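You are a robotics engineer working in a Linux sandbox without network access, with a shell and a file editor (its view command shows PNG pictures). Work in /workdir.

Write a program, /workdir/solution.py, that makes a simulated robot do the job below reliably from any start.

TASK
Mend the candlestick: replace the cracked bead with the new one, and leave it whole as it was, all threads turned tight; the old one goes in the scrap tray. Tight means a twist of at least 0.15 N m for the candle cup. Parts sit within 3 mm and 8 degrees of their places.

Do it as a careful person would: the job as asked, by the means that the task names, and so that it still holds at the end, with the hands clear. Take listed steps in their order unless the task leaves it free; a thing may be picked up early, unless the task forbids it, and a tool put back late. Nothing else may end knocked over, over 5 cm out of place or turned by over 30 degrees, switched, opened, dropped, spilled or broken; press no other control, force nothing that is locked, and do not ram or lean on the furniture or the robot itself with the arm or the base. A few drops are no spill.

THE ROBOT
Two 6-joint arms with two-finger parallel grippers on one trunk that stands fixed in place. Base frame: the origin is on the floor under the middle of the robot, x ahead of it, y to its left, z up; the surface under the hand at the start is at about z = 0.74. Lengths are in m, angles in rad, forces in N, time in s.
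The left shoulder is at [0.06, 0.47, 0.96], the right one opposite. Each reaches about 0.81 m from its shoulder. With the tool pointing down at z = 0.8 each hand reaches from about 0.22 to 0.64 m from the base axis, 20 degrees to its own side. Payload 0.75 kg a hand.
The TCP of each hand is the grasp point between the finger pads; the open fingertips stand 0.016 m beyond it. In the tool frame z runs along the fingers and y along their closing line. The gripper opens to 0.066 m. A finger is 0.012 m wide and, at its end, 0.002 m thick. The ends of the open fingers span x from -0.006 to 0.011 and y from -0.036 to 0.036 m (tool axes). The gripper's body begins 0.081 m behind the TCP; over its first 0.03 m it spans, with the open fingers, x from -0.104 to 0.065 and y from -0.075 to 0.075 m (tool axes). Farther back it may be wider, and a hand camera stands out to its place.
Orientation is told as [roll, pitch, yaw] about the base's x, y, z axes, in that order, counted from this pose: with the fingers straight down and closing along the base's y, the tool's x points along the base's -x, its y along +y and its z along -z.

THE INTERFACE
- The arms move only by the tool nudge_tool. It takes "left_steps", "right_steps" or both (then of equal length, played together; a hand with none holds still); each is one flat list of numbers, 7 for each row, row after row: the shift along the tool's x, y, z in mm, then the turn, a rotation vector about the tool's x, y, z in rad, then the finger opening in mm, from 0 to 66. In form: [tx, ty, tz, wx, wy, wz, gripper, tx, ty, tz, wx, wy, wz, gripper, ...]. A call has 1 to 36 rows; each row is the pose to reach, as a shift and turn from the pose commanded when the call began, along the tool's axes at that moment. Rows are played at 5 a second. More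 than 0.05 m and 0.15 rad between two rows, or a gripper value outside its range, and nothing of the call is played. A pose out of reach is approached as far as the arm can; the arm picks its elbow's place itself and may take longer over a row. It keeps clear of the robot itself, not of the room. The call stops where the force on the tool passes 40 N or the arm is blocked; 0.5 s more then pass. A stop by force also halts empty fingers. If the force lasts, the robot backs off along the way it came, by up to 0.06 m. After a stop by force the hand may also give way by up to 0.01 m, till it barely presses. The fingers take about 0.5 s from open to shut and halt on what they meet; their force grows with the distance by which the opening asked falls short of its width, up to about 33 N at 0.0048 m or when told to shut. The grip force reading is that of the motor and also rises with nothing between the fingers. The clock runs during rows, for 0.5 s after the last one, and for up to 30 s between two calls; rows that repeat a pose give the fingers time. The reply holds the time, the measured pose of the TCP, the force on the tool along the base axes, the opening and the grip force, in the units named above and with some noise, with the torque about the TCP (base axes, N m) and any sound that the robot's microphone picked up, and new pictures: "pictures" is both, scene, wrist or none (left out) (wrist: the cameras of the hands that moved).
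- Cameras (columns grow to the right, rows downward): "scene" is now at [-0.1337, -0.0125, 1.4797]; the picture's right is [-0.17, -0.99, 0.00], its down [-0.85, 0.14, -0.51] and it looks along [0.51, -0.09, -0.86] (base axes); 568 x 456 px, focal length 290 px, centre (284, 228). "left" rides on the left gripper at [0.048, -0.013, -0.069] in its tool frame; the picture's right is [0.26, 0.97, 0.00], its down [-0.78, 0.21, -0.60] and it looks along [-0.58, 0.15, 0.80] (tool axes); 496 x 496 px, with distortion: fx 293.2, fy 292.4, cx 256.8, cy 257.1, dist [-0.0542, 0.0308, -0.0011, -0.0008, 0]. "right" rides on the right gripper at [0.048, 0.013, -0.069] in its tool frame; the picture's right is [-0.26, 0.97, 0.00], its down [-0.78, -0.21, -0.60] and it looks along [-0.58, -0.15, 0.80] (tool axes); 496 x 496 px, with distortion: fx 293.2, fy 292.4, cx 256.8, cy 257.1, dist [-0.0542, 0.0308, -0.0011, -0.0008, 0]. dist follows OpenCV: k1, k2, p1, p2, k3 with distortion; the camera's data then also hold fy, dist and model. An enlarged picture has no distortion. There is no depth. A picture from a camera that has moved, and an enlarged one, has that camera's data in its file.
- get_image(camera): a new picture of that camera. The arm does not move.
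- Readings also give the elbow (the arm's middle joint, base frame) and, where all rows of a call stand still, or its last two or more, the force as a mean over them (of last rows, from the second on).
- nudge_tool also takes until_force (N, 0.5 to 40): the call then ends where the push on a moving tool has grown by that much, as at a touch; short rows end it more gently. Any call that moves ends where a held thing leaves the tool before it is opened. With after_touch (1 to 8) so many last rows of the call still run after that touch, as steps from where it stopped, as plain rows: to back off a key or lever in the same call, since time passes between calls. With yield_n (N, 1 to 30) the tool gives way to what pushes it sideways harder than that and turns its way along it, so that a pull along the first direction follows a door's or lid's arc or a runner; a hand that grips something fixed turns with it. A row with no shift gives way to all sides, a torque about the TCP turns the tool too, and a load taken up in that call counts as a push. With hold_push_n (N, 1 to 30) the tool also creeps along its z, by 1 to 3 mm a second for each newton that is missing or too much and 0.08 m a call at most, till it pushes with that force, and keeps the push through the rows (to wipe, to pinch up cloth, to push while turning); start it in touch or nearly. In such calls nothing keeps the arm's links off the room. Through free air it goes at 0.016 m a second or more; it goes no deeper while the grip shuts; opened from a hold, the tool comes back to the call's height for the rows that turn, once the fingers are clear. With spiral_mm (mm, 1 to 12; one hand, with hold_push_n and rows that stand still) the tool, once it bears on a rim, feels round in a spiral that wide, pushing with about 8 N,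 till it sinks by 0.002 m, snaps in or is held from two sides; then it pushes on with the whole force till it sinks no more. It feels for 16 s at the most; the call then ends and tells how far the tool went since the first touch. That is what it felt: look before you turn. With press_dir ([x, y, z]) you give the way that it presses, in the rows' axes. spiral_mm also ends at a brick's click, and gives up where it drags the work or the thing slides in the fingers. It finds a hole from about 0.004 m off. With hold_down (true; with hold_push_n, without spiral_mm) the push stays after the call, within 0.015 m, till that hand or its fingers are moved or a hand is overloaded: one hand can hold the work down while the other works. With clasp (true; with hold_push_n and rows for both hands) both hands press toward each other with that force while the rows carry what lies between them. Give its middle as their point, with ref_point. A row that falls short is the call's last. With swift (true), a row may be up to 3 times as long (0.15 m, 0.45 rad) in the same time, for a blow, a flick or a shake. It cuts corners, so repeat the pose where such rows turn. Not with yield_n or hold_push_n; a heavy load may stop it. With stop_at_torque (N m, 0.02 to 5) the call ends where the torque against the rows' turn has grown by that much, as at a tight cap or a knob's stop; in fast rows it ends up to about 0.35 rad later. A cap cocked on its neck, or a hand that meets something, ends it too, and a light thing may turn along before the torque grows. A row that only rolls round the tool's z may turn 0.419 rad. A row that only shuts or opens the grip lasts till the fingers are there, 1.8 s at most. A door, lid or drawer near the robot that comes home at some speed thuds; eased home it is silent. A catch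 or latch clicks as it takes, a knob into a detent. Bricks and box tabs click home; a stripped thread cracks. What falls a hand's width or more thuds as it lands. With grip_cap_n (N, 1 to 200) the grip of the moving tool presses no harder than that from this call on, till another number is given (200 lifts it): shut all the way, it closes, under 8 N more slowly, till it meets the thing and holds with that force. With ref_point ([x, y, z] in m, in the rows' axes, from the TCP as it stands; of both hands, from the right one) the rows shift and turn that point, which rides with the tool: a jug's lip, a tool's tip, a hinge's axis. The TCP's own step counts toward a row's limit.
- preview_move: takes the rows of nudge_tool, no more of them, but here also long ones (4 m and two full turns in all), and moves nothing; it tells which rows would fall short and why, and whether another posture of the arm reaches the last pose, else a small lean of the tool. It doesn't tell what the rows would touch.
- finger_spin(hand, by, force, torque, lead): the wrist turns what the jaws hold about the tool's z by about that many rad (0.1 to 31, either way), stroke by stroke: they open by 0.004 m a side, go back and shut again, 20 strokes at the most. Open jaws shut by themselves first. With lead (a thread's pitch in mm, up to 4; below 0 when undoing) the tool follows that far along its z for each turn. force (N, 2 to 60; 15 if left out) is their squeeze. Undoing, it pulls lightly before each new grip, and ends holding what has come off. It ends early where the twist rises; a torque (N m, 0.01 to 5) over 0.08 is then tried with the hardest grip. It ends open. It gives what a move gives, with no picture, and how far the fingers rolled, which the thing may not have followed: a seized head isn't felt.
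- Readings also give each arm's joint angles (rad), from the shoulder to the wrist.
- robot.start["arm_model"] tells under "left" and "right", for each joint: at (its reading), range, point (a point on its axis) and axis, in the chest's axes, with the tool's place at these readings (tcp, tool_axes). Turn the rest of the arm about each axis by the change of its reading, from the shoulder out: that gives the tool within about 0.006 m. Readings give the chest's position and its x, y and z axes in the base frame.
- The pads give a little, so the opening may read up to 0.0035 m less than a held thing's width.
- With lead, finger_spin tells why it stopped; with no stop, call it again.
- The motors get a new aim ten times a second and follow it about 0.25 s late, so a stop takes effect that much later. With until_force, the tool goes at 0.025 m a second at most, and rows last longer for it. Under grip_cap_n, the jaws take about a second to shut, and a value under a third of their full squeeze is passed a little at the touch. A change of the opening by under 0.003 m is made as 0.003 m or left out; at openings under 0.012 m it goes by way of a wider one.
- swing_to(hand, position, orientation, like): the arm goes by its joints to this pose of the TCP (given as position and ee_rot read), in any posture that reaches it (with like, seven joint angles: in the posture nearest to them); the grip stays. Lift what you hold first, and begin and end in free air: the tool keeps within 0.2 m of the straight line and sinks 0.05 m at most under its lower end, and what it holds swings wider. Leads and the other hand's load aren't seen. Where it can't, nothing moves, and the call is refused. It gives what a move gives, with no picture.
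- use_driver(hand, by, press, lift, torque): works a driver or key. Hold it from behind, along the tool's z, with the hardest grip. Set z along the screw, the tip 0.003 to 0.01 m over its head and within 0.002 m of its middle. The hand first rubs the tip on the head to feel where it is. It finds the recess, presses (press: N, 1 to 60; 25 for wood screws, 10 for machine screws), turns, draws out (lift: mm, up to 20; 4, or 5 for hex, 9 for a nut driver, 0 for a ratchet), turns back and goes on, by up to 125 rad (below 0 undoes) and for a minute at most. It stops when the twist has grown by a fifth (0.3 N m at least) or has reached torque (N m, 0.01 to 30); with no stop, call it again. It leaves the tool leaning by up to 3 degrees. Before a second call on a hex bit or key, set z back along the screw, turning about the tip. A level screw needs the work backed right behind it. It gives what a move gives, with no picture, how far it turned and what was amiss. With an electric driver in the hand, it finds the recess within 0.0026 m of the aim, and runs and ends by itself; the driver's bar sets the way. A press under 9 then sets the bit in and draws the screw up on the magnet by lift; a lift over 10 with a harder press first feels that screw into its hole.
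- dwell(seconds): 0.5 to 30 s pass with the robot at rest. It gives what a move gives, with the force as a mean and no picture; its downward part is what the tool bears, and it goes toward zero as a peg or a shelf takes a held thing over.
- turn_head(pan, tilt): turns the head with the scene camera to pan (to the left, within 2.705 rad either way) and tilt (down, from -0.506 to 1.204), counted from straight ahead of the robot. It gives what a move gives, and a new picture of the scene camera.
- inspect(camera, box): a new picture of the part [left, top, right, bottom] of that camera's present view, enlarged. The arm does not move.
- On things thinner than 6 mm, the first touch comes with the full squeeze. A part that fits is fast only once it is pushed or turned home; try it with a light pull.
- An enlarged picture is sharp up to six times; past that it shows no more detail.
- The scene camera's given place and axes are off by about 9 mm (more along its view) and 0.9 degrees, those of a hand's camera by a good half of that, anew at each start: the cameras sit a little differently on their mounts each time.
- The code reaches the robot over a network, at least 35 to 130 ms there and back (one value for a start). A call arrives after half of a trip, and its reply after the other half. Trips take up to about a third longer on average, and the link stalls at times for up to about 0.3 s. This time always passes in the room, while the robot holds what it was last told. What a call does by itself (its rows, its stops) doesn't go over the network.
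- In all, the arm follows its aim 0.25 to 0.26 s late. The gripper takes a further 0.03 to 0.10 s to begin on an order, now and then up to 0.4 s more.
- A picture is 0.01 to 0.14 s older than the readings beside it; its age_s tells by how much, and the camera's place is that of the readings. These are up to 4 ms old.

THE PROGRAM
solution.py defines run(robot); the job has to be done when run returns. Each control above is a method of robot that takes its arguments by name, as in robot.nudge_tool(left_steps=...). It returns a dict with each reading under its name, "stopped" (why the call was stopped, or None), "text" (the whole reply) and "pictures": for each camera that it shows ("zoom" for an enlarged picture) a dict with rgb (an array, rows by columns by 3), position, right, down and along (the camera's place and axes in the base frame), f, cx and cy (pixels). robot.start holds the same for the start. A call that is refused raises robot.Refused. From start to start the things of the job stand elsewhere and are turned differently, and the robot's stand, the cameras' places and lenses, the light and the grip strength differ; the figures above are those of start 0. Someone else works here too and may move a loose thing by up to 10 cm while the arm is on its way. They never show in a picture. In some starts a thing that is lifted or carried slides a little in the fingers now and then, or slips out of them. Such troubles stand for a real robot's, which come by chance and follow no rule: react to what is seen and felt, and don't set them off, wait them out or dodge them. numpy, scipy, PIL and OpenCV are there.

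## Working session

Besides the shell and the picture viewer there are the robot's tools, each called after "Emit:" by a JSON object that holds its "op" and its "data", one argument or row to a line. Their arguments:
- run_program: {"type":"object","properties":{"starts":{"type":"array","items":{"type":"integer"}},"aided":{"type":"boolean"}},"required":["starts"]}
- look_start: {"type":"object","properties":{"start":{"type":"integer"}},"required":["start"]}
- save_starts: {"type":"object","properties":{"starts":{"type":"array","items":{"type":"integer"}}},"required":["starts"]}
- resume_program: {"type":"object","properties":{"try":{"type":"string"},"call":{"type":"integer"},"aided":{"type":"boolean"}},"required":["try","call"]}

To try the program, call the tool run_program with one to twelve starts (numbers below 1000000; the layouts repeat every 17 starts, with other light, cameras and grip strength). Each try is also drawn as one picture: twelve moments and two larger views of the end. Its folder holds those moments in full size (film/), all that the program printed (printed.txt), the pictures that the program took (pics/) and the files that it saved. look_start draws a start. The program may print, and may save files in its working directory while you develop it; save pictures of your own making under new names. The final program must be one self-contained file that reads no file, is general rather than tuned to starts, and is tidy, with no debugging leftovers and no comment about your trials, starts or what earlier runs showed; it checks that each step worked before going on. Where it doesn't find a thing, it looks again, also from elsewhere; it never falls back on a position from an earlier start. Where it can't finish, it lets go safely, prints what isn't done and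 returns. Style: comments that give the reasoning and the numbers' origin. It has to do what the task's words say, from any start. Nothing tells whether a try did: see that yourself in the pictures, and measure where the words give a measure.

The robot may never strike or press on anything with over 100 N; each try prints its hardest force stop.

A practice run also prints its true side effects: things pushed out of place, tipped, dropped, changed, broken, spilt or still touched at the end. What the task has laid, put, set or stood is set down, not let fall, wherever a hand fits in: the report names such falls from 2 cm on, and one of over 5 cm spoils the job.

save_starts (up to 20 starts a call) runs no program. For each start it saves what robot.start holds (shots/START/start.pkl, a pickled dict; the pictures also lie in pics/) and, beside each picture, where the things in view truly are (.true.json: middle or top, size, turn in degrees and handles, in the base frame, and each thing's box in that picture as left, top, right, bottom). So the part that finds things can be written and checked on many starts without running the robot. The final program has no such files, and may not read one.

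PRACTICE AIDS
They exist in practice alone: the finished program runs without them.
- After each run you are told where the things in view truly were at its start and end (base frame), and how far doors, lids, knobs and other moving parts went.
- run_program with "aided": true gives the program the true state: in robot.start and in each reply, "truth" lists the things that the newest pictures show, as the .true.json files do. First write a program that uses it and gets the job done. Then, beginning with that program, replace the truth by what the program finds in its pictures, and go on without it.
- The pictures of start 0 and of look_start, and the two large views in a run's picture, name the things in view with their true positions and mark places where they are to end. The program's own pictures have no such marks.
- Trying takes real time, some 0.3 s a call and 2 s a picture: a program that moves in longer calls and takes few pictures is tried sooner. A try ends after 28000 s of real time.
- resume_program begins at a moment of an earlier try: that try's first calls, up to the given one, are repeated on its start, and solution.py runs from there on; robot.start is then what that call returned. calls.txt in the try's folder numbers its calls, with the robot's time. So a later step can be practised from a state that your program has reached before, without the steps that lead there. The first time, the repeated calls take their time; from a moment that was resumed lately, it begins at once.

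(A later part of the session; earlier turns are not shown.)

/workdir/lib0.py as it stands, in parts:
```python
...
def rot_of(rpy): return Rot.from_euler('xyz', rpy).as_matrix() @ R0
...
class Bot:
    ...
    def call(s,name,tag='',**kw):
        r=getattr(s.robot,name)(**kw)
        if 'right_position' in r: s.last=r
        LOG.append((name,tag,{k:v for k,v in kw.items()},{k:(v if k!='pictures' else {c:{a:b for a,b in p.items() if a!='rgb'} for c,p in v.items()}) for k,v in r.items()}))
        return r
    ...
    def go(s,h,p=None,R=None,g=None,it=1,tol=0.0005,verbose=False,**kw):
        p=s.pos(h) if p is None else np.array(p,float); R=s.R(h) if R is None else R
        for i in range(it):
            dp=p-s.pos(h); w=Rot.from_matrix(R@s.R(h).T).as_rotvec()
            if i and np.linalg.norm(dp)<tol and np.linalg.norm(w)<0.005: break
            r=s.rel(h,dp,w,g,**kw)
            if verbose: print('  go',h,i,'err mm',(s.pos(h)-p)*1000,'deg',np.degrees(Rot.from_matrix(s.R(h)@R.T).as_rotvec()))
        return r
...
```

View /workdir/m.png

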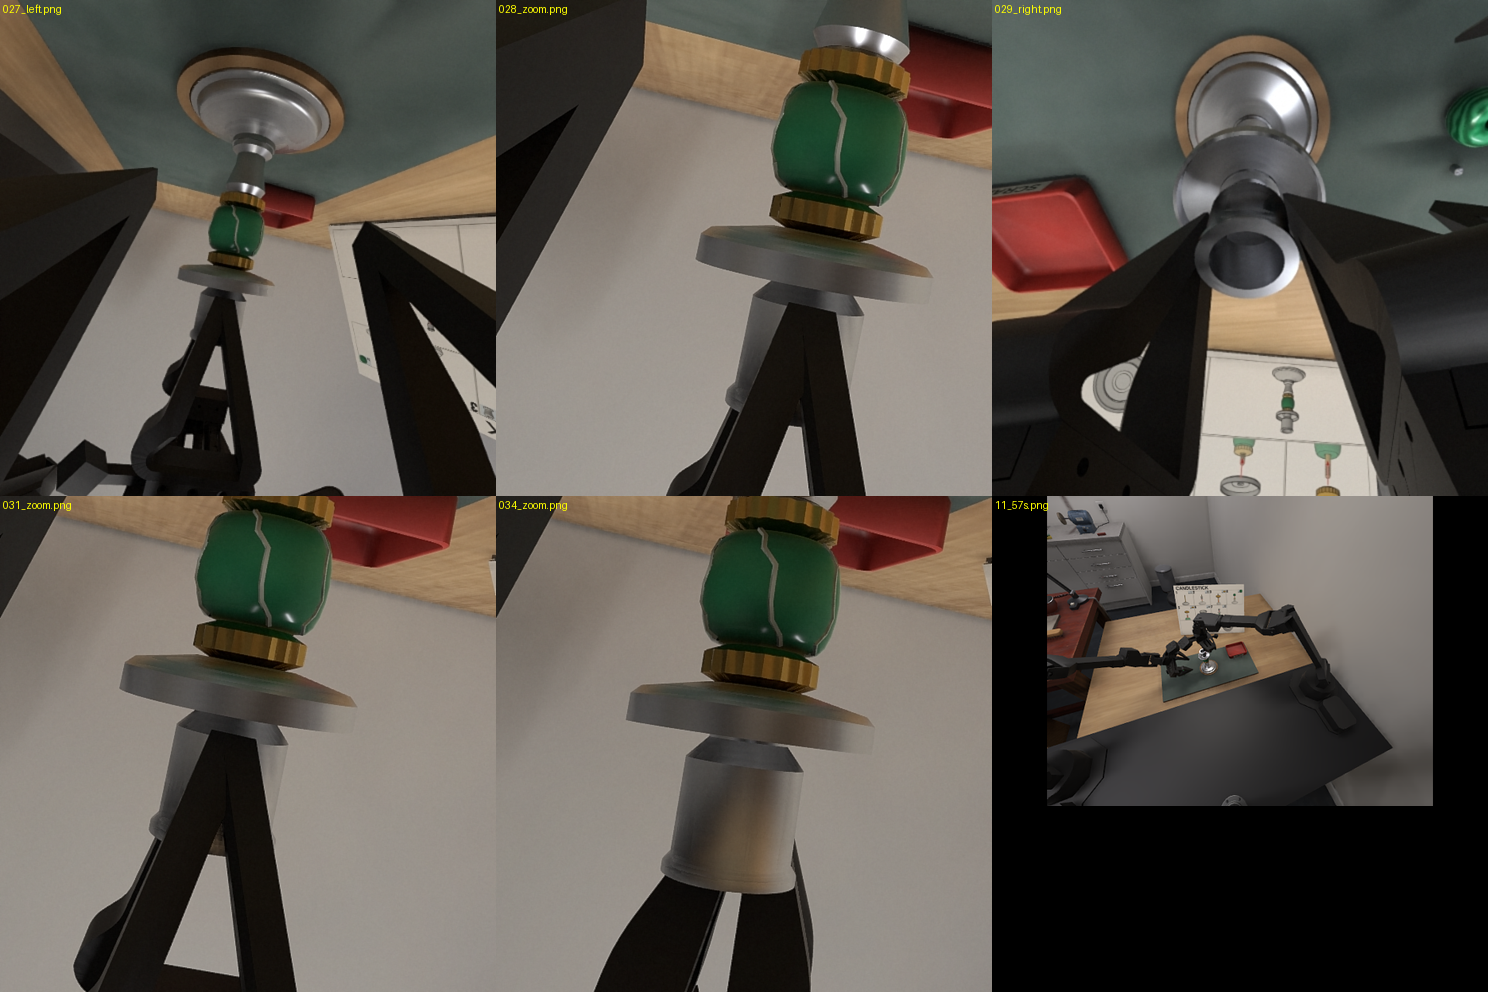

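View /workdir/runs/004_start1/film.png

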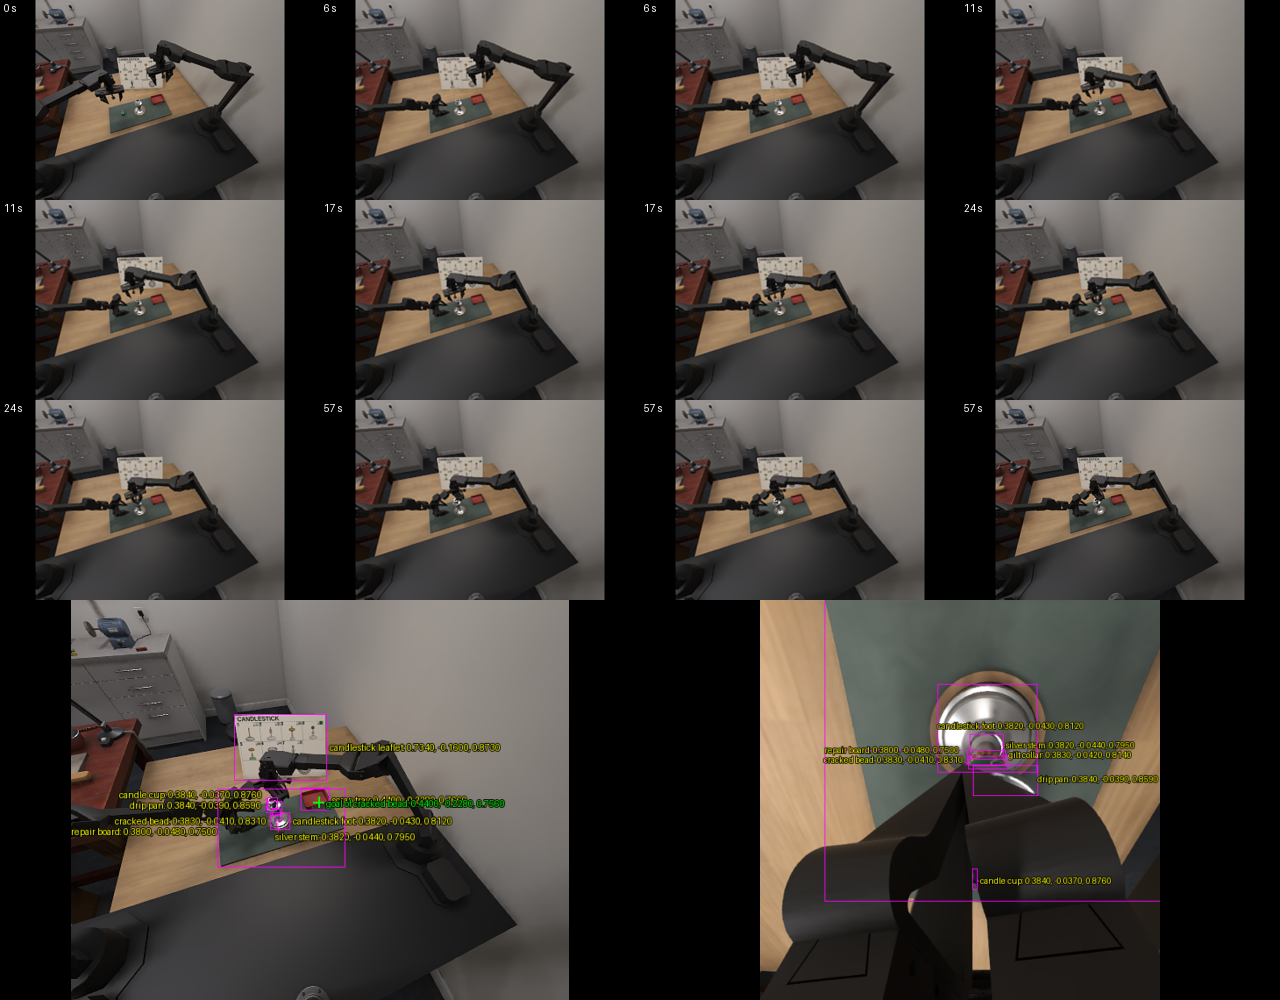

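```bash
cd /workdir; cat > kin.py <<'EOF'
class Chain:
    def __init__(s, model, chest_p, chest_R):
        keep=[i for i,a in enumerate(model['axis']) if np.linalg.norm(a)>0.5]
        s.keep=keep
        s.at=np.array(model['at'])[keep]; s.range=np.array(model['range'])[keep]
        ax=np.array(model['axis'])[keep]; s.axis=(ax/np.linalg.norm(ax,axis=1)[:,None])@chest_R.T
        s.point=np.array(model['point'])[keep]@chest_R.T+chest_p
        s.tcp=chest_R@np.array(model['tcp'])+chest_p
        U,_,V=np.linalg.svd(chest_R@np.array(model['tool_axes']).T); s.R=U@V
    def fk(s,q,jac=False):
        R=np.eye(3); t=np.zeros(3); A=[];P=[]
        for a,p,d in zip(s.axis,s.point,q-s.at):
            A.append(R@a); P.append(R@p+t)
            Q=cv2.Rodrigues(a*d)[0]
            t=t+R@(p-Q@p); R=R@Q
        p=R@s.tcp+t; Rt=R@s.R
        if not jac: return p,Rt
        A=np.array(A);P=np.array(P)
        return p,Rt,np.vstack([np.cross(A,p-P).T,A.T])
    def ik(s,p,R,q):
        q=np.array(q,float)
        for i in range(60):
            p0,R0_,J=s.fk(q,True)
            e=np.r_[p-p0,Rot.from_matrix(R@R0_.T).as_rotvec()]
            if np.abs(e).max()<1e-7: break
            d=np.linalg.solve(J.T@J+1e-7*np.eye(6),J.T@e)
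            q+=d*min(1,0.3/np.abs(d).max())
        return q
EOF
cat lib0.py kin.py > solution.py; cat >> solution.py <<'EOF'
def run(robot):
    B=Bot(robot); h='right'
    B.go('left',[0.3,0.3,1.0])
    P=np.array([0.38,-0.06,0.97]); R=rot_of([0,0,0])
    r=B.call('swing_to',hand=h,position=list(P),orientation=[0,0,0]); print(r['text'])
    D=[]
    rng=np.random.default_rng(0)
    def step(p,Rn,n=1,hold=0):
        nonlocal P,R
        d=R.T@(p-P); w=Rot.from_matrix(R.T@Rn).as_rotvec()
        rows=[]
        for i in list(range(1,n+1))+[n]*hold: rows+=list(d*1000*i/n)+list(w*i/n)+[66]
        r=B.call('nudge_tool',right_steps=[float(x) for x in rows])
        P,R=p,Rn
        D.append((P.copy(),R.copy(),n,hold,r))
    P0=P.copy(); R00=R.copy()
    for i in range(3): step(P,R,1,3)
    for ax in (2,0,1):
        for sg,cnt in ((1,12),(-1,24),(1,12)):
            for i in range(cnt):
                e=np.zeros(3); e[ax]=sg*0.002; step(P+e,R)
    for i in range(40):
        step(P0+rng.uniform(-1,1,3)*0.02,Rot.from_rotvec(rng.uniform(-1,1,3)*0.05).as_matrix()@R00,n=int(rng.integers(2,8)))
        step(P,R,1,2)
    pickle.dump((robot.start['arm_model'],robot.start['chest position'],D),open('fr.pkl','wb'))
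EOF
```

```text
(no output)
```

Emit:
{"op": "run_program", "data": {
  "starts": [1]
}}

```text
start 1: the program ran to its end; ended at 228 s after 229 calls; force stops 0; side effects: none; picture: runs/005_start1/film.png
truly, at the start (base frame, m): silver stem middle [0.38, -0.048, 0.791], turned -90.0 degrees; gilt collar middle [0.38, -0.048, 0.81], turned -90.0 degrees; new bead middle [0.388, 0.09, 0.765], turned 30.0 degrees; drip pan middle [0.38, -0.048, 0.855], turned -90.0 degrees; candle cup middle [0.38, -0.048, 0.873], turned -90.0 degrees; cracked bead middle [0.38, -0.048, 0.828], turned -90.0 degrees; candle scrap top [0.44, -0.228, 0.756], turned -90.0 degrees; candlestick foot middle [0.38, -0.048, 0.808], turned -90.0 degrees; repair board middle [0.38, -0.048, 0.75], turned -90.0 degrees; scrap tray middle [0.44, -0.228, 0.766], turned -90.0 degrees
truly, at the end (base frame, m): silver stem middle [0.38, -0.048, 0.791], turned -90.0 degrees; gilt collar middle [0.38, -0.048, 0.81], turned -90.0 degrees; new bead middle [0.388, 0.09, 0.765], turned 30.0 degrees; drip pan middle [0.38, -0.048, 0.855], turned -90.0 degrees; candle cup middle [0.38, -0.048, 0.873], turned -90.0 degrees; cracked bead middle [0.38, -0.048, 0.828], turned -90.0 degrees; candle scrap top [0.44, -0.228, 0.756], turned -90.0 degrees; candlestick foot middle [0.38, -0.048, 0.808], turned -90.0 degrees; repair board middle [0.38, -0.048, 0.75], turned -90.0 degrees; scrap tray middle [0.44, -0.228, 0.766], turned -90.0 degrees; candlestick leaflet middle [0.734, -0.16, 0.873], turned -105.0 degrees
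t: 3.9
left_position: [0.2997, 0.2978, 0.9977]
left_ee_rot: [0.011, 0.015, -0.004]
left_contact_force: [3.9, -3.4, 0.0]
left_wrist_torque: [-0.01, 0.05, 0.03]
left_finger_gap: 0.066
left_grasp_force: 0.0
left_joint angles: [0.623, -0.173, 0.0, 1.974, 0.0, 1.361, 0.618]
left_elbow: [0.0659, 0.466, 1.266]
right_position: [0.3778, -0.0641, 0.9623]
right_ee_rot: [-0.019, 0.016, 0.002]
right_contact_force: [-4.8, -6.2, -1.7]
right_wrist_torque: [-0.12, 0.12, 0.01]
right_finger_gap: 0.066
right_grasp_force: 0.0
right_joint angles: [0.906, 0.609, 0.0, 0.993, 0.002, 1.564, 0.904]
right_elbow: [0.196, -0.2961, 1.1721]
chest position: [0.0001, 0.0, 0.9599]
chest axes: [[1.0, 0.0, 0.0], [0.0, 1.0, 0.0], [0.0, 0.0, 1.0]]
head pan, tilt: [-0.347, 0.876]
```

```bash
cd /workdir; python3 -c "import matplotlib" ; cat > plot.py <<'EOF'
import numpy as np, cv2
def plot(series, path='/workdir/m.png', w=1400, h=170, labels=None):
    cols=[(200,0,0),(0,0,220),(0,150,0),(150,0,150),(0,150,150),(90,90,90)]
    img=np.full((h*len(series),w,3),255,np.uint8)
    for k,ss in enumerate(series):
        ss=[np.asarray(s,float) for s in ss]
        lo=min(np.nanmin(s) for s in ss); hi=max(np.nanmax(s) for s in ss)+1e-9
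        Y=lambda v:(k*h+h-8-(v-lo)/(hi-lo)*(h-20))
        if lo<0<hi: cv2.line(img,(0,int(Y(0))),(w,int(Y(0))),(200,200,200))
        for s,c in zip(ss,cols):
            pts=np.c_[60+np.arange(len(s))*(w-70)/max(1,len(s)-1),Y(s)].astype(np.int32)
            cv2.polylines(img,[pts],False,c,1,cv2.LINE_AA)
        cv2.putText(img,'%.4g'%hi,(2,k*h+20),0,0.4,(0,0,0)); cv2.putText(img,'%.4g'%lo,(2,k*h+h-8),0,0.4,(0,0,0))
        if labels: cv2.putText(img,labels[k],(2,k*h+h//2),0,0.45,(0,0,0))
        cv2.line(img,(0,k*h),(w,k*h),(0,0,0))
    cv2.imwrite(path,img)
EOF
cat > an1.py <<'EOF'
exec(open('lib0.py').read()); exec(open('kin.py').read())
from plot import plot
am,cp,D=pickle.load(open('runs/005_start1/fr.pkl','rb'))
K=Chain(am['right'],np.array([0,0,0.96]),np.eye(3))
QC=[];QM=[];E=[]
for P,R,n,hold,r in D:
    q=np.array(r['right_joint angles'])[K.keep]
    p,Rm=K.fk(q); E.append(np.r_[p-r['right_position'],Rot.from_matrix(Rm@rot_of(r['right_ee_rot']).T).as_rotvec()])
    QC.append(K.ik(P,R,q)); QM.append(q)
QC=np.array(QC);QM=np.array(QM);E=np.array(E)*1000
print(E.mean(0),E.std(0))
d=(QM-QC)*1000
print('min',d.min(0),'max',d.max(0))
plot([[ (QC[:,j]-QC[0,j])*1000,(QM[:,j]-QC[0,j])*1000,d[:,j]] for j in range(6)])
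EOF
python3 an1.py
```

```text
[-0.0866  0.1077  0.0296 -0.1423  0.0214  0.3049] [0.3247 0.2758 0.3921 1.0809 0.9365 1.0543]
min [ -5.4609  -5.4829  -5.215   -6.7771 -13.9973  -8.3996] max [ 6.0511 41.4473 34.8322  8.9964  9.997   6.2574]Traceback (most recent call last):
  File "<string>", line 1, in <module>
    import matplotlib
ModuleNotFoundError: No module named 'matplotlib'
```

View /workdir/m.png

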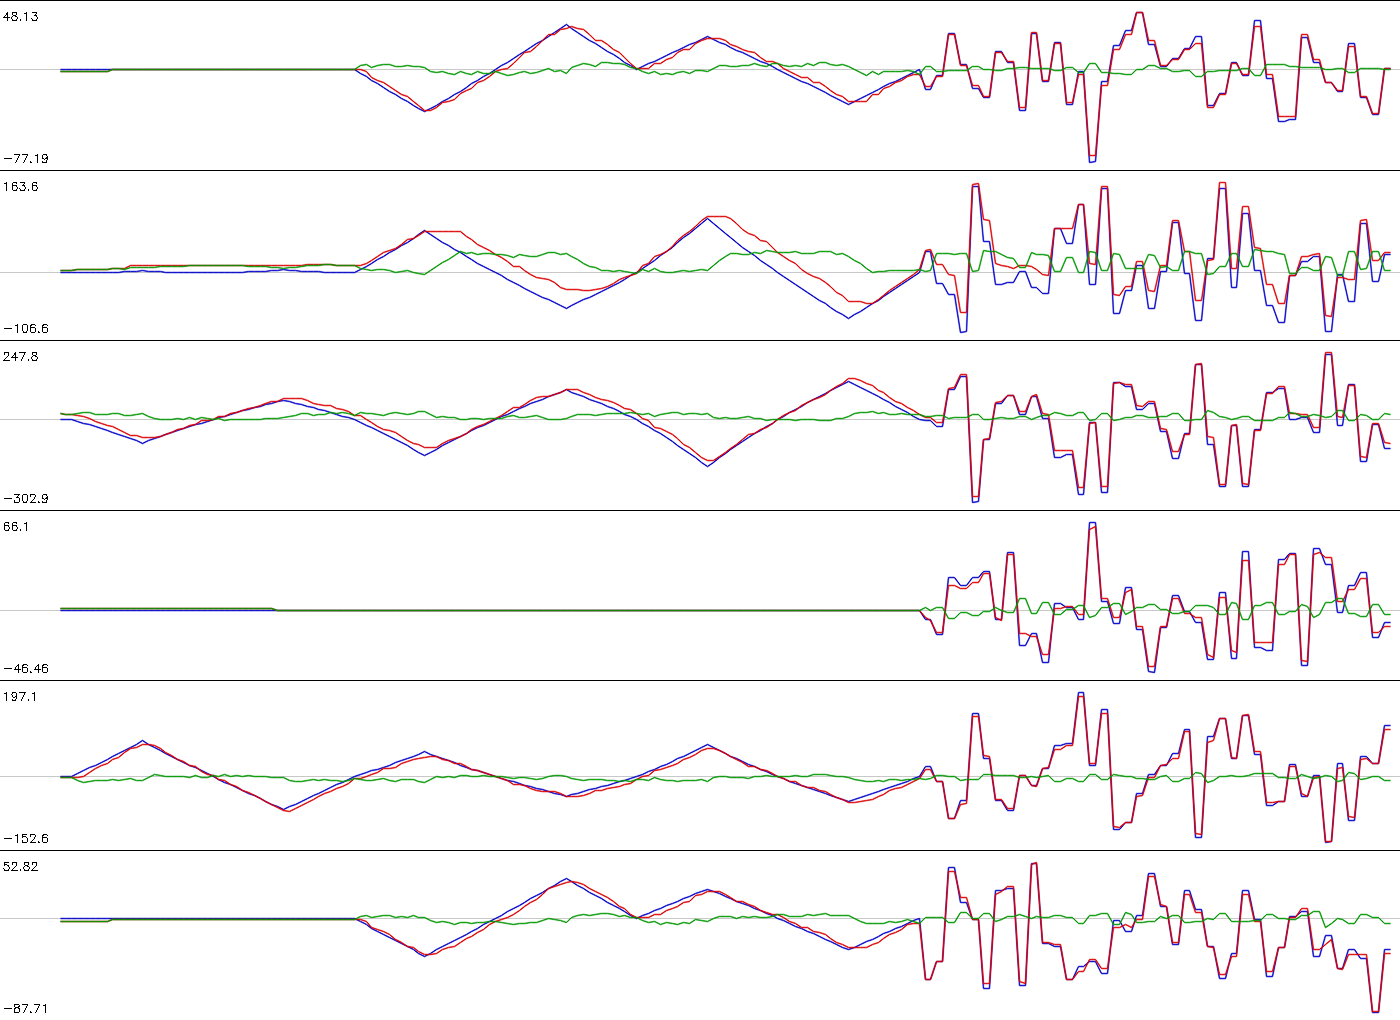

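```bash
cd /workdir; cat >> an1.py <<'EOF'
# refine q from the pose reading
for i,(P,R,n,hold,r) in enumerate(D):
    if 3<=i<20 or 51<=i<90 or 147<=i<165:
        qm=K.ik(np.array(r['right_position']),rot_of(r['right_ee_rot']),QM[i])
        print(i,n,hold,'dqc',np.round((QC[i]-QC[i-1])*1000).astype(int),'err',np.round(d[i]).astype(int),'xyz err',np.round((np.array(r['right_position'])-P)*1000,1), r['right_contact_force'])
EOF
python3 an1.py
```

```text
[-0.0866  0.1077  0.0296 -0.1423  0.0214  0.3049] [0.3247 0.2758 0.3921 1.0809 0.9365 1.0543]
min [ -5.4609  -5.4829  -5.215   -6.7771 -13.9973  -8.3996] max [ 6.0511 41.4473 34.8322  8.9964  9.997   6.2574]
3 1 0 dqc [ 0  0 -7  0  7  0] err [-2  6 20  1 -9 -3] xyz err [-0.9 -2.4 -8.5] [-5.5, -6.9, -2.0]
4 1 0 dqc [ 0  0 -7  0  7  0] err [ -2   6  25   1 -14  -3] xyz err [ -1.   -2.5 -10.2] [-3.5, -4.5, -1.0]
5 1 0 dqc [ 0  0 -7  0  7  0] err [ -2   6  24   1 -12  -3] xyz err [-1.  -2.3 -9.7] [-4.3, -6.5, -2.0]
6 1 0 dqc [ 0  0 -7  0  7  0] err [-2  5 20  1 -8 -3] xyz err [-1.  -2.2 -8.3] [-5.1, -7.7, -2.7]
7 1 0 dqc [ 0  0 -7  0  7  0] err [-2  5 18  1 -8 -3] xyz err [-0.7 -2.  -8.3] [-5.6, -6.4, -2.6]
8 1 0 dqc [ 0  0 -7  0  7  0] err [ -2   6  18   1 -10  -3] xyz err [-0.6 -1.8 -8.7] [-6.3, -8.3, -1.7]
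9 1 0 dqc [ 0  0 -7  0  7  0] err [ 0  8 22  1 -8 -1] xyz err [ -1.   -2.3 -10.1] [-4.2, -5.6, -2.8]
10 1 0 dqc [ 0  0 -7  0  7  0] err [  0   7  21   1 -10  -1] xyz err [-0.9 -1.6 -9.4] [-5.5, -7.1, -2.1]
11 1 0 dqc [ 0  0 -8  0  7  0] err [ 0  7 16  1 -6 -1] xyz err [-0.6 -1.4 -8. ] [-5.3, -6.4, -2.9]
12 1 0 dqc [ 0  1 -8  0  7  0] err [ 0 10 14  1 -4 -1] xyz err [-0.5 -1.2 -8.6] [-5.6, -7.8, -1.9]
13 1 0 dqc [ 0  1 -8  0  7  0] err [ 0  9 20  1 -8 -1] xyz err [ -0.7  -1.5 -10.2] [-5.1, -7.0, -2.2]
14 1 0 dqc [ 0  1 -8  0  7  0] err [ 0  9 21  1 -8 -1] xyz err [ -1.   -1.4 -10.4] [-5.2, -6.8, -2.8]
15 1 0 dqc [ 0 -1  8  0 -7  0] err [ 0  9 13  1 -1 -1] xyz err [-1.  -1.4 -8.4] [-0.8, -1.8, 0.4]
16 1 0 dqc [ 0 -1  8  0 -7  0] err [ 0 10  5  1  4 -1] xyz err [-0.9 -1.2 -6.4] [-1.7, -3.8, -0.1]
17 1 0 dqc [ 0 -1  8  0 -7  0] err [ 0 11  0  1  3 -1] xyz err [-0.1 -0.4 -5.6] [1.7, 2.3, 3.1]
18 1 0 dqc [ 0  0  8  0 -7  0] err [ 0 11  2  1  1 -1] xyz err [ 0.2 -0.4 -6.3] [2.0, 2.9, 2.2]
19 1 0 dqc [ 0  0  7  0 -7  0] err [ 0 12 -1  1  1 -1] xyz err [ 0.4 -0.1 -5.8] [0.7, 2.3, 1.4]
51 1 0 dqc [ -3   6 -10   0   4  -3] err [ 3  8 24 -1 -8  2] xyz err [ -3.1  -1.8 -11.6] [-4.0, -5.0, -3.0]
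52 1 0 dqc [ -3   6 -10   0   4  -3] err [ 4  6 22 -1 -9  3] xyz err [-2.9 -0.7 -8.9] [-6.1, -7.3, -2.0]
53 1 0 dqc [ -3   6 -10   0   4  -3] err [ 2  5 20 -1 -9  1] xyz err [-2.2 -1.1 -8.4] [-5.6, -6.8, -2.7]
54 1 0 dqc [ -3   6 -11   0   5  -3] err [ 3  6 17 -1 -7  2] xyz err [-2.2 -0.4 -8.4] [-4.9, -6.7, -2.3]
55 1 0 dqc [ -3   6 -11   0   5  -3] err [ 4  7 14 -1 -4  3] xyz err [-2.5 -0.1 -7.6] [-5.8, -6.8, -2.6]
56 1 0 dqc [ -3   6 -11   0   5  -3] err [ 4  5 21 -1 -8  3] xyz err [-3.1 -0.7 -8.2] [-6.7, -7.0, -2.3]
57 1 0 dqc [ -3   6 -11   0   5  -3] err [  3   1  27  -1 -11   1] xyz err [-2.6 -1.4 -8.7] [-6.0, -7.8, -1.6]
58 1 0 dqc [ -3   6 -11   0   5  -3] err [ 3  2 22 -1 -7  2] xyz err [-3.1 -1.  -8.2] [-6.2, -8.1, -3.5]
59 1 0 dqc [ -3   7 -12   0   5  -3] err [ 4  4 19 -1 -7  0] xyz err [-2.9 -0.6 -7.9] [-6.6, -7.1, -1.6]
60 1 0 dqc [ -3   7 -12   0   5  -3] err [ 3  1 22 -1 -7  2] xyz err [-2.9 -1.2 -7.4] [-6.2, -7.4, -2.4]
61 1 0 dqc [ -3   7 -12   0   5  -3] err [  3  -1  29  -1 -11   1] xyz err [-3.1 -1.6 -7.6] [-5.9, -7.5, -2.7]
62 1 0 dqc [ -3   7 -12   0   5  -3] err [  1  -2  30  -1 -13   1] xyz err [-3.1 -1.8 -7.8] [-6.2, -6.7, -2.3]
63 1 0 dqc [ 3 -7 12  0 -5  3] err [-1  5 18 -1 -6 -2] xyz err [-1.  -1.8 -7.8] [-4.9, -6.5, -2.0]
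64 1 0 dqc [ 3 -7 12  0 -5  3] err [-2 12  6 -1  0 -4] xyz err [ 0.3 -1.1 -8. ] [1.4, 1.5, 1.7]
65 1 0 dqc [ 3 -7 12  0 -5  3] err [-1 18 10 -1 -2 -3] xyz err [  0.   -1.8 -12.7] [5.6, 6.2, 2.3]
66 1 0 dqc [ 3 -7 12  0 -5  3] err [-3 25  7 -1  0 -3] xyz err [  0.1  -1.7 -15.5] [5.5, 7.5, 1.5]
67 1 0 dqc [ 3 -6 11  0 -5  3] err [-4 31  6 -1 -1 -5] xyz err [  0.6  -1.9 -18.2] [6.0, 9.1, 1.1]
68 1 0 dqc [ 3 -6 11  0 -5  3] err [-2 38  0 -1  3 -4] xyz err [  0.4  -1.1 -19.3] [7.4, 8.4, 0.6]
69 1 0 dqc [ 3 -6 11  0 -5  3] err [-3 35  2 -1  2 -4] xyz err [  0.5  -1.5 -18.8] [7.4, 8.7, 1.7]
70 1 0 dqc [ 3 -6 11  0 -5  3] err [-4 36  3 -1  0 -5] xyz err [  1.1  -1.7 -19.2] [8.0, 9.2, 0.9]
71 1 0 dqc [ 3 -6 11  0 -5  3] err [-2 33  4 -1  0 -4] xyz err [  0.4  -1.7 -18.9] [6.4, 9.6, 1.5]
72 1 0 dqc [ 3 -6 10  0 -4  3] err [-3 34  1 -1  2 -4] xyz err [  0.9  -1.7 -18.4] [6.4, 9.5, 1.2]
73 1 0 dqc [ 3 -6 10  0 -4  3] err [-3 35  3 -1  0 -3] xyz err [  0.5  -1.7 -18.8] [7.4, 7.8, 1.5]
74 1 0 dqc [ 3 -6 10  0 -4  3] err [-2 34  5 -1 -1 -3] xyz err [  0.1  -1.8 -18.6] [6.9, 8.3, 1.0]
75 1 0 dqc [ 3 -6 10  0 -4  3] err [-3 33  4 -1  1 -4] xyz err [  1.   -1.9 -18.7] [6.5, 8.0, 0.8]
76 1 0 dqc [ 3 -6 10  0 -4  3] err [-5 31 10 -1 -1 -5] xyz err [  1.2  -3.2 -18.6] [6.8, 8.1, 1.2]
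77 1 0 dqc [ 3 -6 10  0 -4  3] err [-4 27 15 -1 -5 -5] xyz err [  0.6  -2.9 -18.7] [6.6, 8.6, 1.2]
78 1 0 dqc [ 3 -5  9  0 -4  3] err [-2 33  7 -1 -1 -4] xyz err [  0.5  -1.8 -18.4] [7.0, 7.1, 0.5]
79 1 0 dqc [ 3 -5  9  0 -4  3] err [-1 31  8 -1 -1 -5] xyz err [  0.   -1.9 -17.8] [6.7, 9.2, 1.6]
80 1 0 dqc [ 3 -5  9  0 -4  3] err [-3 30 13 -1 -5 -4] xyz err [  0.2  -2.2 -19. ] [6.8, 8.5, 1.6]
81 1 0 dqc [ 3 -5  9  0 -4  3] err [-2 30 14 -1 -6 -4] xyz err [ -0.3  -2.1 -19.4] [5.9, 7.9, 1.4]
82 1 0 dqc [ 3 -5  9  0 -4  3] err [-1 33  9 -1 -4 -2] xyz err [ -0.6  -1.  -19.1] [7.1, 8.1, 0.6]
83 1 0 dqc [ 3 -5  9  0 -4  3] err [ 1 36  0 -1 -1  0] xyz err [ -0.5   0.2 -18.6] [5.8, 7.6, 0.6]
84 1 0 dqc [ 3 -5  9  0 -4  3] err [-2 36 -1 -1  3 -1] xyz err [  0.1  -0.6 -17.9] [6.4, 8.8, 1.0]
85 1 0 dqc [ 3 -5  9  0 -3  3] err [-1 32  0 -1  3 -2] xyz err [ -0.1  -1.  -17. ] [6.3, 7.8, 1.7]
86 1 0 dqc [ 3 -5  8  0 -3  3] err [-3 34  3 -1  0 -4] xyz err [  0.7  -1.2 -17.9] [6.3, 7.3, 1.2]
87 1 0 dqc [-3  5 -8  0  3 -3] err [ 2 29 11 -1 -4  1] xyz err [ -1.6  -0.8 -17.8] [4.9, 6.7, 0.7]
88 1 0 dqc [-3  5 -9  0  3 -3] err [ 3 24 20 -1 -7  3] xyz err [ -3.2  -1.1 -17.6] [-2.1, -2.6, -2.8]
89 1 0 dqc [-3  5 -9  0  4 -3] err [  5  17  17  -1 -10   4] xyz err [ -3.1  -0.4 -14.6] [-2.7, -3.7, -3.3]
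147 5 0 dqc [-17  38  -4  -7  23 -58] err [ 3  3 11  2 -8  1] xyz err [-1.7  0.3 -4.7] [-2.0, -2.3, 0.3]
148 1 2 dqc [0 0 0 0 0 0] err [ 3  4 11  0 -6  1] xyz err [-1.6 -0.1 -5.2] [-1.3, -1.3, -0.3]
149 5 0 dqc [ 12 -56 -21 -11 -36  17] err [-1 34 15  2  2  0] xyz err [ -1.7  -2.1 -22.7] [3.0, 3.6, -1.1]
150 1 2 dqc [0 0 0 0 0 0] err [-1 34 15  2  2  0] xyz err [ -1.7  -1.9 -22.2] [0.7, 1.5, -1.8]
151 4 0 dqc [ 35 -20 135  43 -86  88] err [-1 35  5 -6  0 -4] xyz err [  0.4  -2.5 -19.2] [6.0, 7.7, 1.3]
152 1 2 dqc [0 0 0 0 0 0] err [-1 33  7 -6  0 -4] xyz err [  0.3  -2.6 -19.2] [5.0, 7.4, 1.1]
153 4 0 dqc [-26 -68  48  -7  42 -33] err [-1 35  6 -2 -9  5] xyz err [  0.9   0.5 -18.9] [4.9, 7.1, -0.2]
154 1 2 dqc [0 0 0 0 0 0] err [-1 35  6 -2 -7  5] xyz err [  0.6   0.  -18.8] [5.1, 6.7, -0.1]
155 7 0 dqc [ -20  262 -461    6  203  -16] err [ 3  3 20 -4 -7  0] xyz err [-2.2 -0.8 -8. ] [-6.5, -8.6, -2.8]
156 1 2 dqc [0 0 0 0 0 0] err [ 3  5 19 -4 -7  0] xyz err [-2.1 -0.7 -7.9] [-5.9, -7.5, -2.6]
157 2 0 dqc [  -7 -100  231    4 -104  -64] err [ 0 40 -1 -1  6  5] xyz err [ -0.7  -0.8 -20.2] [7.4, 8.6, 1.5]
158 1 2 dqc [0 0 0 0 0 0] err [ 0 39  1 -1  4  5] xyz err [ -0.8  -1.  -20.4] [6.7, 8.8, 1.6]
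159 3 0 dqc [ 38 -76 131 -36 -99  92] err [-1 38  2  2  3 -3] xyz err [ -0.6  -1.  -20.2] [5.5, 8.1, 0.5]
160 1 2 dqc [0 0 0 0 0 0] err [-1 34  6  0  1 -1] xyz err [ -1.   -1.5 -19.9] [6.2, 9.0, 0.7]
161 7 0 dqc [ -9   3  28  50 -22   2] err [ 1 28  2 -2  3  1] xyz err [ -0.7  -1.2 -14.8] [4.4, 7.4, 1.2]
162 1 2 dqc [0 0 0 0 0 0] err [ 1 26  2 -2  3  1] xyz err [ -0.8  -1.3 -14.8] [3.7, 5.5, 1.0]
163 6 0 dqc [-40  20 -69 -70  81 -91] err [ 2 10 12  9 -2  4] xyz err [-3.7  0.4 -8.4] [-4.1, -6.2, -1.4]
164 1 2 dqc [0 0 0 0 0 0] err [ 2 10 12  9 -2  2] xyz err [-3.5  0.3 -8.3] [-4.5, -4.6, -2.3]
```

```bash
cd /workdir; mkdir -p src; cat > src/a_base.py <<'EOF'
import cv2
import numpy as np
from scipy.spatial.transform import Rotation

UP = np.array([0.0, 0.0, 1.0])
TOOL_DOWN = np.diag([-1.0, 1.0, -1.0])      # tool axes at roll = pitch = yaw = 0


def unit(v):
    return np.asarray(v, float) / np.linalg.norm(v)


def turn(vector):
    """Rotation matrix of a rotation vector."""
    return cv2.Rodrigues(np.asarray(vector, float))[0]


def turn_of(matrix):
    """Rotation vector of a rotation matrix."""
    return Rotation.from_matrix(matrix).as_rotvec()


def frame(R, p):
    T = np.eye(4)
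    T[:3, :3], T[:3, 3] = R, p
    return T


def inverse(T):
    return frame(T[:3, :3].T, -T[:3, :3].T @ T[:3, 3])


def apply(T, points):
    return np.asarray(points, float) @ T[:3, :3].T + T[:3, 3]


def shifted(T, by):
    return frame(T[:3, :3], T[:3, 3] + by)


def between(A, B, share):
    """The pose that lies this share of the way from A to B."""
    R = turn(share * turn_of(B[:3, :3] @ A[:3, :3].T)) @ A[:3, :3]
    return frame(R, A[:3, 3] + share * (B[:3, 3] - A[:3, 3]))


def apart(A, B):
    """Distance and angle between two poses."""
    return np.linalg.norm(A[:3, 3] - B[:3, 3]), np.linalg.norm(turn_of(A[:3, :3] @ B[:3, :3].T))


def tool_pose(p, yaw, lean=0.0):
    """Fingers down, leaning forward (away from the hand camera) by lean, the whole turned by yaw."""
    return frame(turn(UP * yaw) @ turn([0.0, -lean, 0.0]) @ TOOL_DOWN, p)


class Chain:
    """Forward and inverse kinematics from robot.start["arm_model"]."""

    def __init__(self, start, side):
        model = start["arm_model"][side]
        chest = frame(np.array(start["chest axes"], float).T, start["chest position"])
        self.used = [i for i, axis in enumerate(model["axis"]) if np.linalg.norm(axis) > 0.5]
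        self.at = np.array(model["at"])[self.used]
        self.range = np.array(model["range"])[self.used]
        self.axes = np.array([unit(model["axis"][i]) for i in self.used]) @ chest[:3, :3].T
        self.points = apply(chest, np.array(model["point"])[self.used])
        u, _, v = np.linalg.svd(np.array(model["tool_axes"]).T)
        self.tool = chest @ frame(u @ v, model["tcp"])
        self.shoulder = self.points[1]

    def pose(self, q, jacobian=False):
        T, axes, points = np.eye(4), [], []
        for axis, point, angle in zip(self.axes, self.points, q - self.at):
            axes.append(T[:3, :3] @ axis)
            points.append(apply(T, point))
            R = turn(axis * angle)
            T = T @ frame(R, point - R @ point)
        T = T @ self.tool
        if not jacobian:
            return T
        axes = np.array(axes)
        return T, np.vstack([np.cross(axes, T[:3, 3] - np.array(points)).T, axes.T])

    def joints(self, T, near):
        """Joint angles for the pose T in the posture of near, or None if it is out of reach."""
        q = np.array(near, float)
        for _ in range(40):
            now, J = self.pose(q, True)
            miss = np.r_[T[:3, 3] - now[:3, 3], turn_of(T[:3, :3] @ now[:3, :3].T)]
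            if np.abs(miss).max() < 1e-6:
                return q
            step = np.linalg.solve(J.T @ J + 1e-7 * np.eye(6), J.T @ miss)
            q += step * min(1.0, 0.3 / np.abs(step).max())
            q[2] = max(q[2], 0.02)
        return None
EOF
cat > src/dev_arm.py <<'EOF'
import pickle
np.set_printoptions(precision=4, suppress=True, linewidth=170)
LOG = []
class Link:
    def __init__(self, robot):
        self.robot, self.now = robot, robot.start
    def call(self, name, **kw):
        r = getattr(self.robot, name)(**kw)
        if "right_position" in r: self.now = r
        return r

class Arm:
    def __init__(self, link, side):
        self.link, self.side = link, side
        self.chain = Chain(link.robot.start, side)
        self.aim = self.read()
        self.opening = 1000 * link.now[side + "_finger_gap"]
        # state per joint: [centre, half band]
        self.band = np.array([[0, 0.003], [0.018, 0.0155], [0.012, 0.010], [0, 0.004], [-0.003, 0.0045], [0, 0.003]])
        self.cov = np.array([np.diag([a, b]) ** 2 for a, b in [(.004, .001), (.012, .005), (.01, .003), (.004, .0015), (.005, .0015), (.004, .001)]])
        self.noise = np.array([.001, .0025, .004, .0015, .002, .0015])
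        self.hist = []
    def read(self):
        now = self.link.now
        return frame(Rotation.from_euler("xyz", now[self.side + "_ee_rot"]).as_matrix() @ TOOL_DOWN, now[self.side + "_position"])
    def q(self):
        q = np.array(self.link.now[self.side + "_joint angles"])[self.chain.used]
        fine = self.chain.joints(self.read(), q)
        return q if fine is None else fine
    def play(self, aims, openings=None, **kw):
        rows = []
        for k, T in enumerate(aims):
            D = inverse(self.aim) @ T
            rows += [*(1000 * D[:3, 3]), *turn_of(D[:3, :3]), self.opening if openings is None else openings[k]]
        r = self.link.call("nudge_tool", **{self.side + "_steps": [float(x) for x in rows]}, **kw)
        self.aim = aims[-1]
        return r
    def move(self, goal, step=0.02, swing=0.1, learn=True, rest=1, **kw):
        start, q0 = self.read(), self.q()
        d, a = apart(start, goal)
        n = int(max(1, np.ceil(d / step), np.ceil(a / swing)))
        qs = [q0]
        for k in range(1, n + 1):
            q = self.chain.joints(between(start, goal, k / n), qs[-1])
            assert q is not None, 'reach'
            qs.append(q)
        qs = np.array(qs)
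        way = np.zeros((n, 6)); at = q0.copy()
        for k in range(n):
            far = np.abs(qs[k + 1] - at) > 0.0007
            way[k] = np.where(far, np.sign(qs[k + 1] - at), way[k - 1] if k else 0)
            at = np.where(far, qs[k + 1], at)
        c, h = self.band.T
        cmd = [q0 - c + 0.7 * way[0] * h] + [qs[k + 1] - c + way[k] * h for k in range(n)]
        cmd += [cmd[-1]] * rest + [qs[-1] - c + 0.3 * way[-1] * h]
        aims = [self.chain.pose(q) for q in cmd]
        for i in range(0, len(aims), 36):
            r = self.play(aims[i:i + 36], **kw)
        miss = self.q() - qs[-1]
        self.hist.append((qs[-1], q0, way[-1], miss, self.band.copy(), n))
        if learn:
            far = np.abs(qs[-1] - q0)[1:3].sum() + 0.3 * np.abs(qs[-1] - q0)[3:5].sum()
            for j in range(6):
                self.cov[j] += np.diag(self.noise[j] ** 2 * np.array([0.05 + 4 * far ** 2, 0.01 + far ** 2]))
                if way[-1, j]:
                    H = np.array([1.0, -way[-1, j]])
                    K = self.cov[j] @ H / (H @ self.cov[j] @ H + self.noise[j] ** 2)
                    self.band[j] += K * miss[j]
                    self.cov[j] -= np.outer(K, H @ self.cov[j])
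        return r
    def settle(self, goal, tol=0.0005, tries=5, verbose=False, **kw):
        for i in range(tries):
            self.move(goal, **kw)
            d, a = apart(self.read(), goal)
            if verbose: print('   ', i, np.round(1000 * (self.read()[:3, 3] - goal[:3, 3]), 1), round(np.degrees(a), 2), end='')
            if d < tol and a < 0.007: break
        if verbose: print()
SHOTS = []
def shot(link, cam, box=None, tag=''):
    r = link.call('get_image', camera=cam) if box is None else link.call('inspect', camera=cam, box=[int(b) for b in box])
    p = r['pictures'][cam if box is None else 'zoom']
    SHOTS.append(dict(cam=cam, tag=tag, pic=p, now={k: v for k, v in link.now.items() if k not in ('pictures', 'text')}, truth=r.get('truth')))
    return p
def show(link, h, tag=''):
    r = link.now
    print(tag,'t',r['t'],h,r[h+'_position'],r[h+'_ee_rot'],'F',r[h+'_contact_force'],'T',r[h+'_wrist_torque'],'gap',r[h+'_finger_gap'],'gf',r[h+'_grasp_force'],'stop',r['stopped'])
    ex=[l for l in r['text'].split('\n') if not l.startswith(('t:','left_','right_','chest','head pan')) and 'joints allow' not in l]
    if ex: print('    ',ex)
def truth(r, names=None):
    T={}
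    for t in r.get('truth') or []:
        T.setdefault(t['name'],t)
        if names and any(n in t['name'] for n in names): print('      T',t['name'],t.get('centre'),t.get('yaw'),t.get('tilt'))
    return T
EOF
cat src/a_base.py src/dev_arm.py > solution.py; cat >> solution.py <<'EOF'
def run(robot):
    link=Link(robot); R=Arm(link,'right'); L=Arm(link,'left')
    C=np.array(truth(robot.start)['candlestick foot']['centre'])*[1,1,0]
    L.move(tool_pose([0.3,0.35,1.0],0))
    rng=np.random.default_rng(1)
    poses=[(0,0,0.97,0,0.1),(0,0,0.94,0,0),(0.01,0.01,0.93,0,0),(0,0,0.94,0,0),(-0.01,-0.01,0.93,0,0),(0,0,0.94,0,0),(0,0,0.94,0.5,0),(0,0,0.94,1.0,0),(0,0,0.94,1.5,0),(0,0,0.94,-0.5,0),(0,0,0.94,-1,0),(0,0,0.94,-1.6,0),(0,0,0.94,0,0),
      (-0.05,0,0.97,0,0),(-0.08,0,1.02,0,0),(-0.05,-0.08,0.98,0.6,0),(-0.07,-0.1,0.9,0.8,0),(-0.08,-0.1,0.85,0.8,0.2),(-0.08,-0.1,0.85,0.8,0.5),(-0.03,-0.03,0.95,0.8,0.3),(0,0,0.94,0.9,0.15),(0,0,0.94,0.9,0.4),(0,-0.15,0.9,1.4,0),(0.03,-0.18,0.85,1.5,0.1),(-0.05,0.05,0.96,0,0.2),(0,0,0.94,0,0)]
    for x,y,z,yaw,lean in poses:
        R.settle(tool_pose(C+[x,y,z],yaw,lean),verbose=True,tries=3)
        shot(link,'right')
    print(R.band.T*1000)
    R.move(tool_pose([0.3,-0.35,1.0],0))
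    for x,y,z,yaw,lean in [(-0.05,0.15,0.95,-0.8,0),(-0.03,0.12,0.9,-0.9,0.2),(0,0.12,0.87,-1.2,0.2),(0,0.12,0.87,-1.6,0.1),(-0.04,0.1,0.88,-0.9,0.5)]:
        L.settle(tool_pose(C+[x,y,z],yaw,lean),verbose=True,tries=3)
        shot(link,'left')
    print(L.band.T*1000)
    pickle.dump((SHOTS,R.hist,L.hist,{k:v for k,v in robot.start.items() if k!='pictures'},C),open('d.pkl','wb'))
EOF
```

```text
(no output)
```

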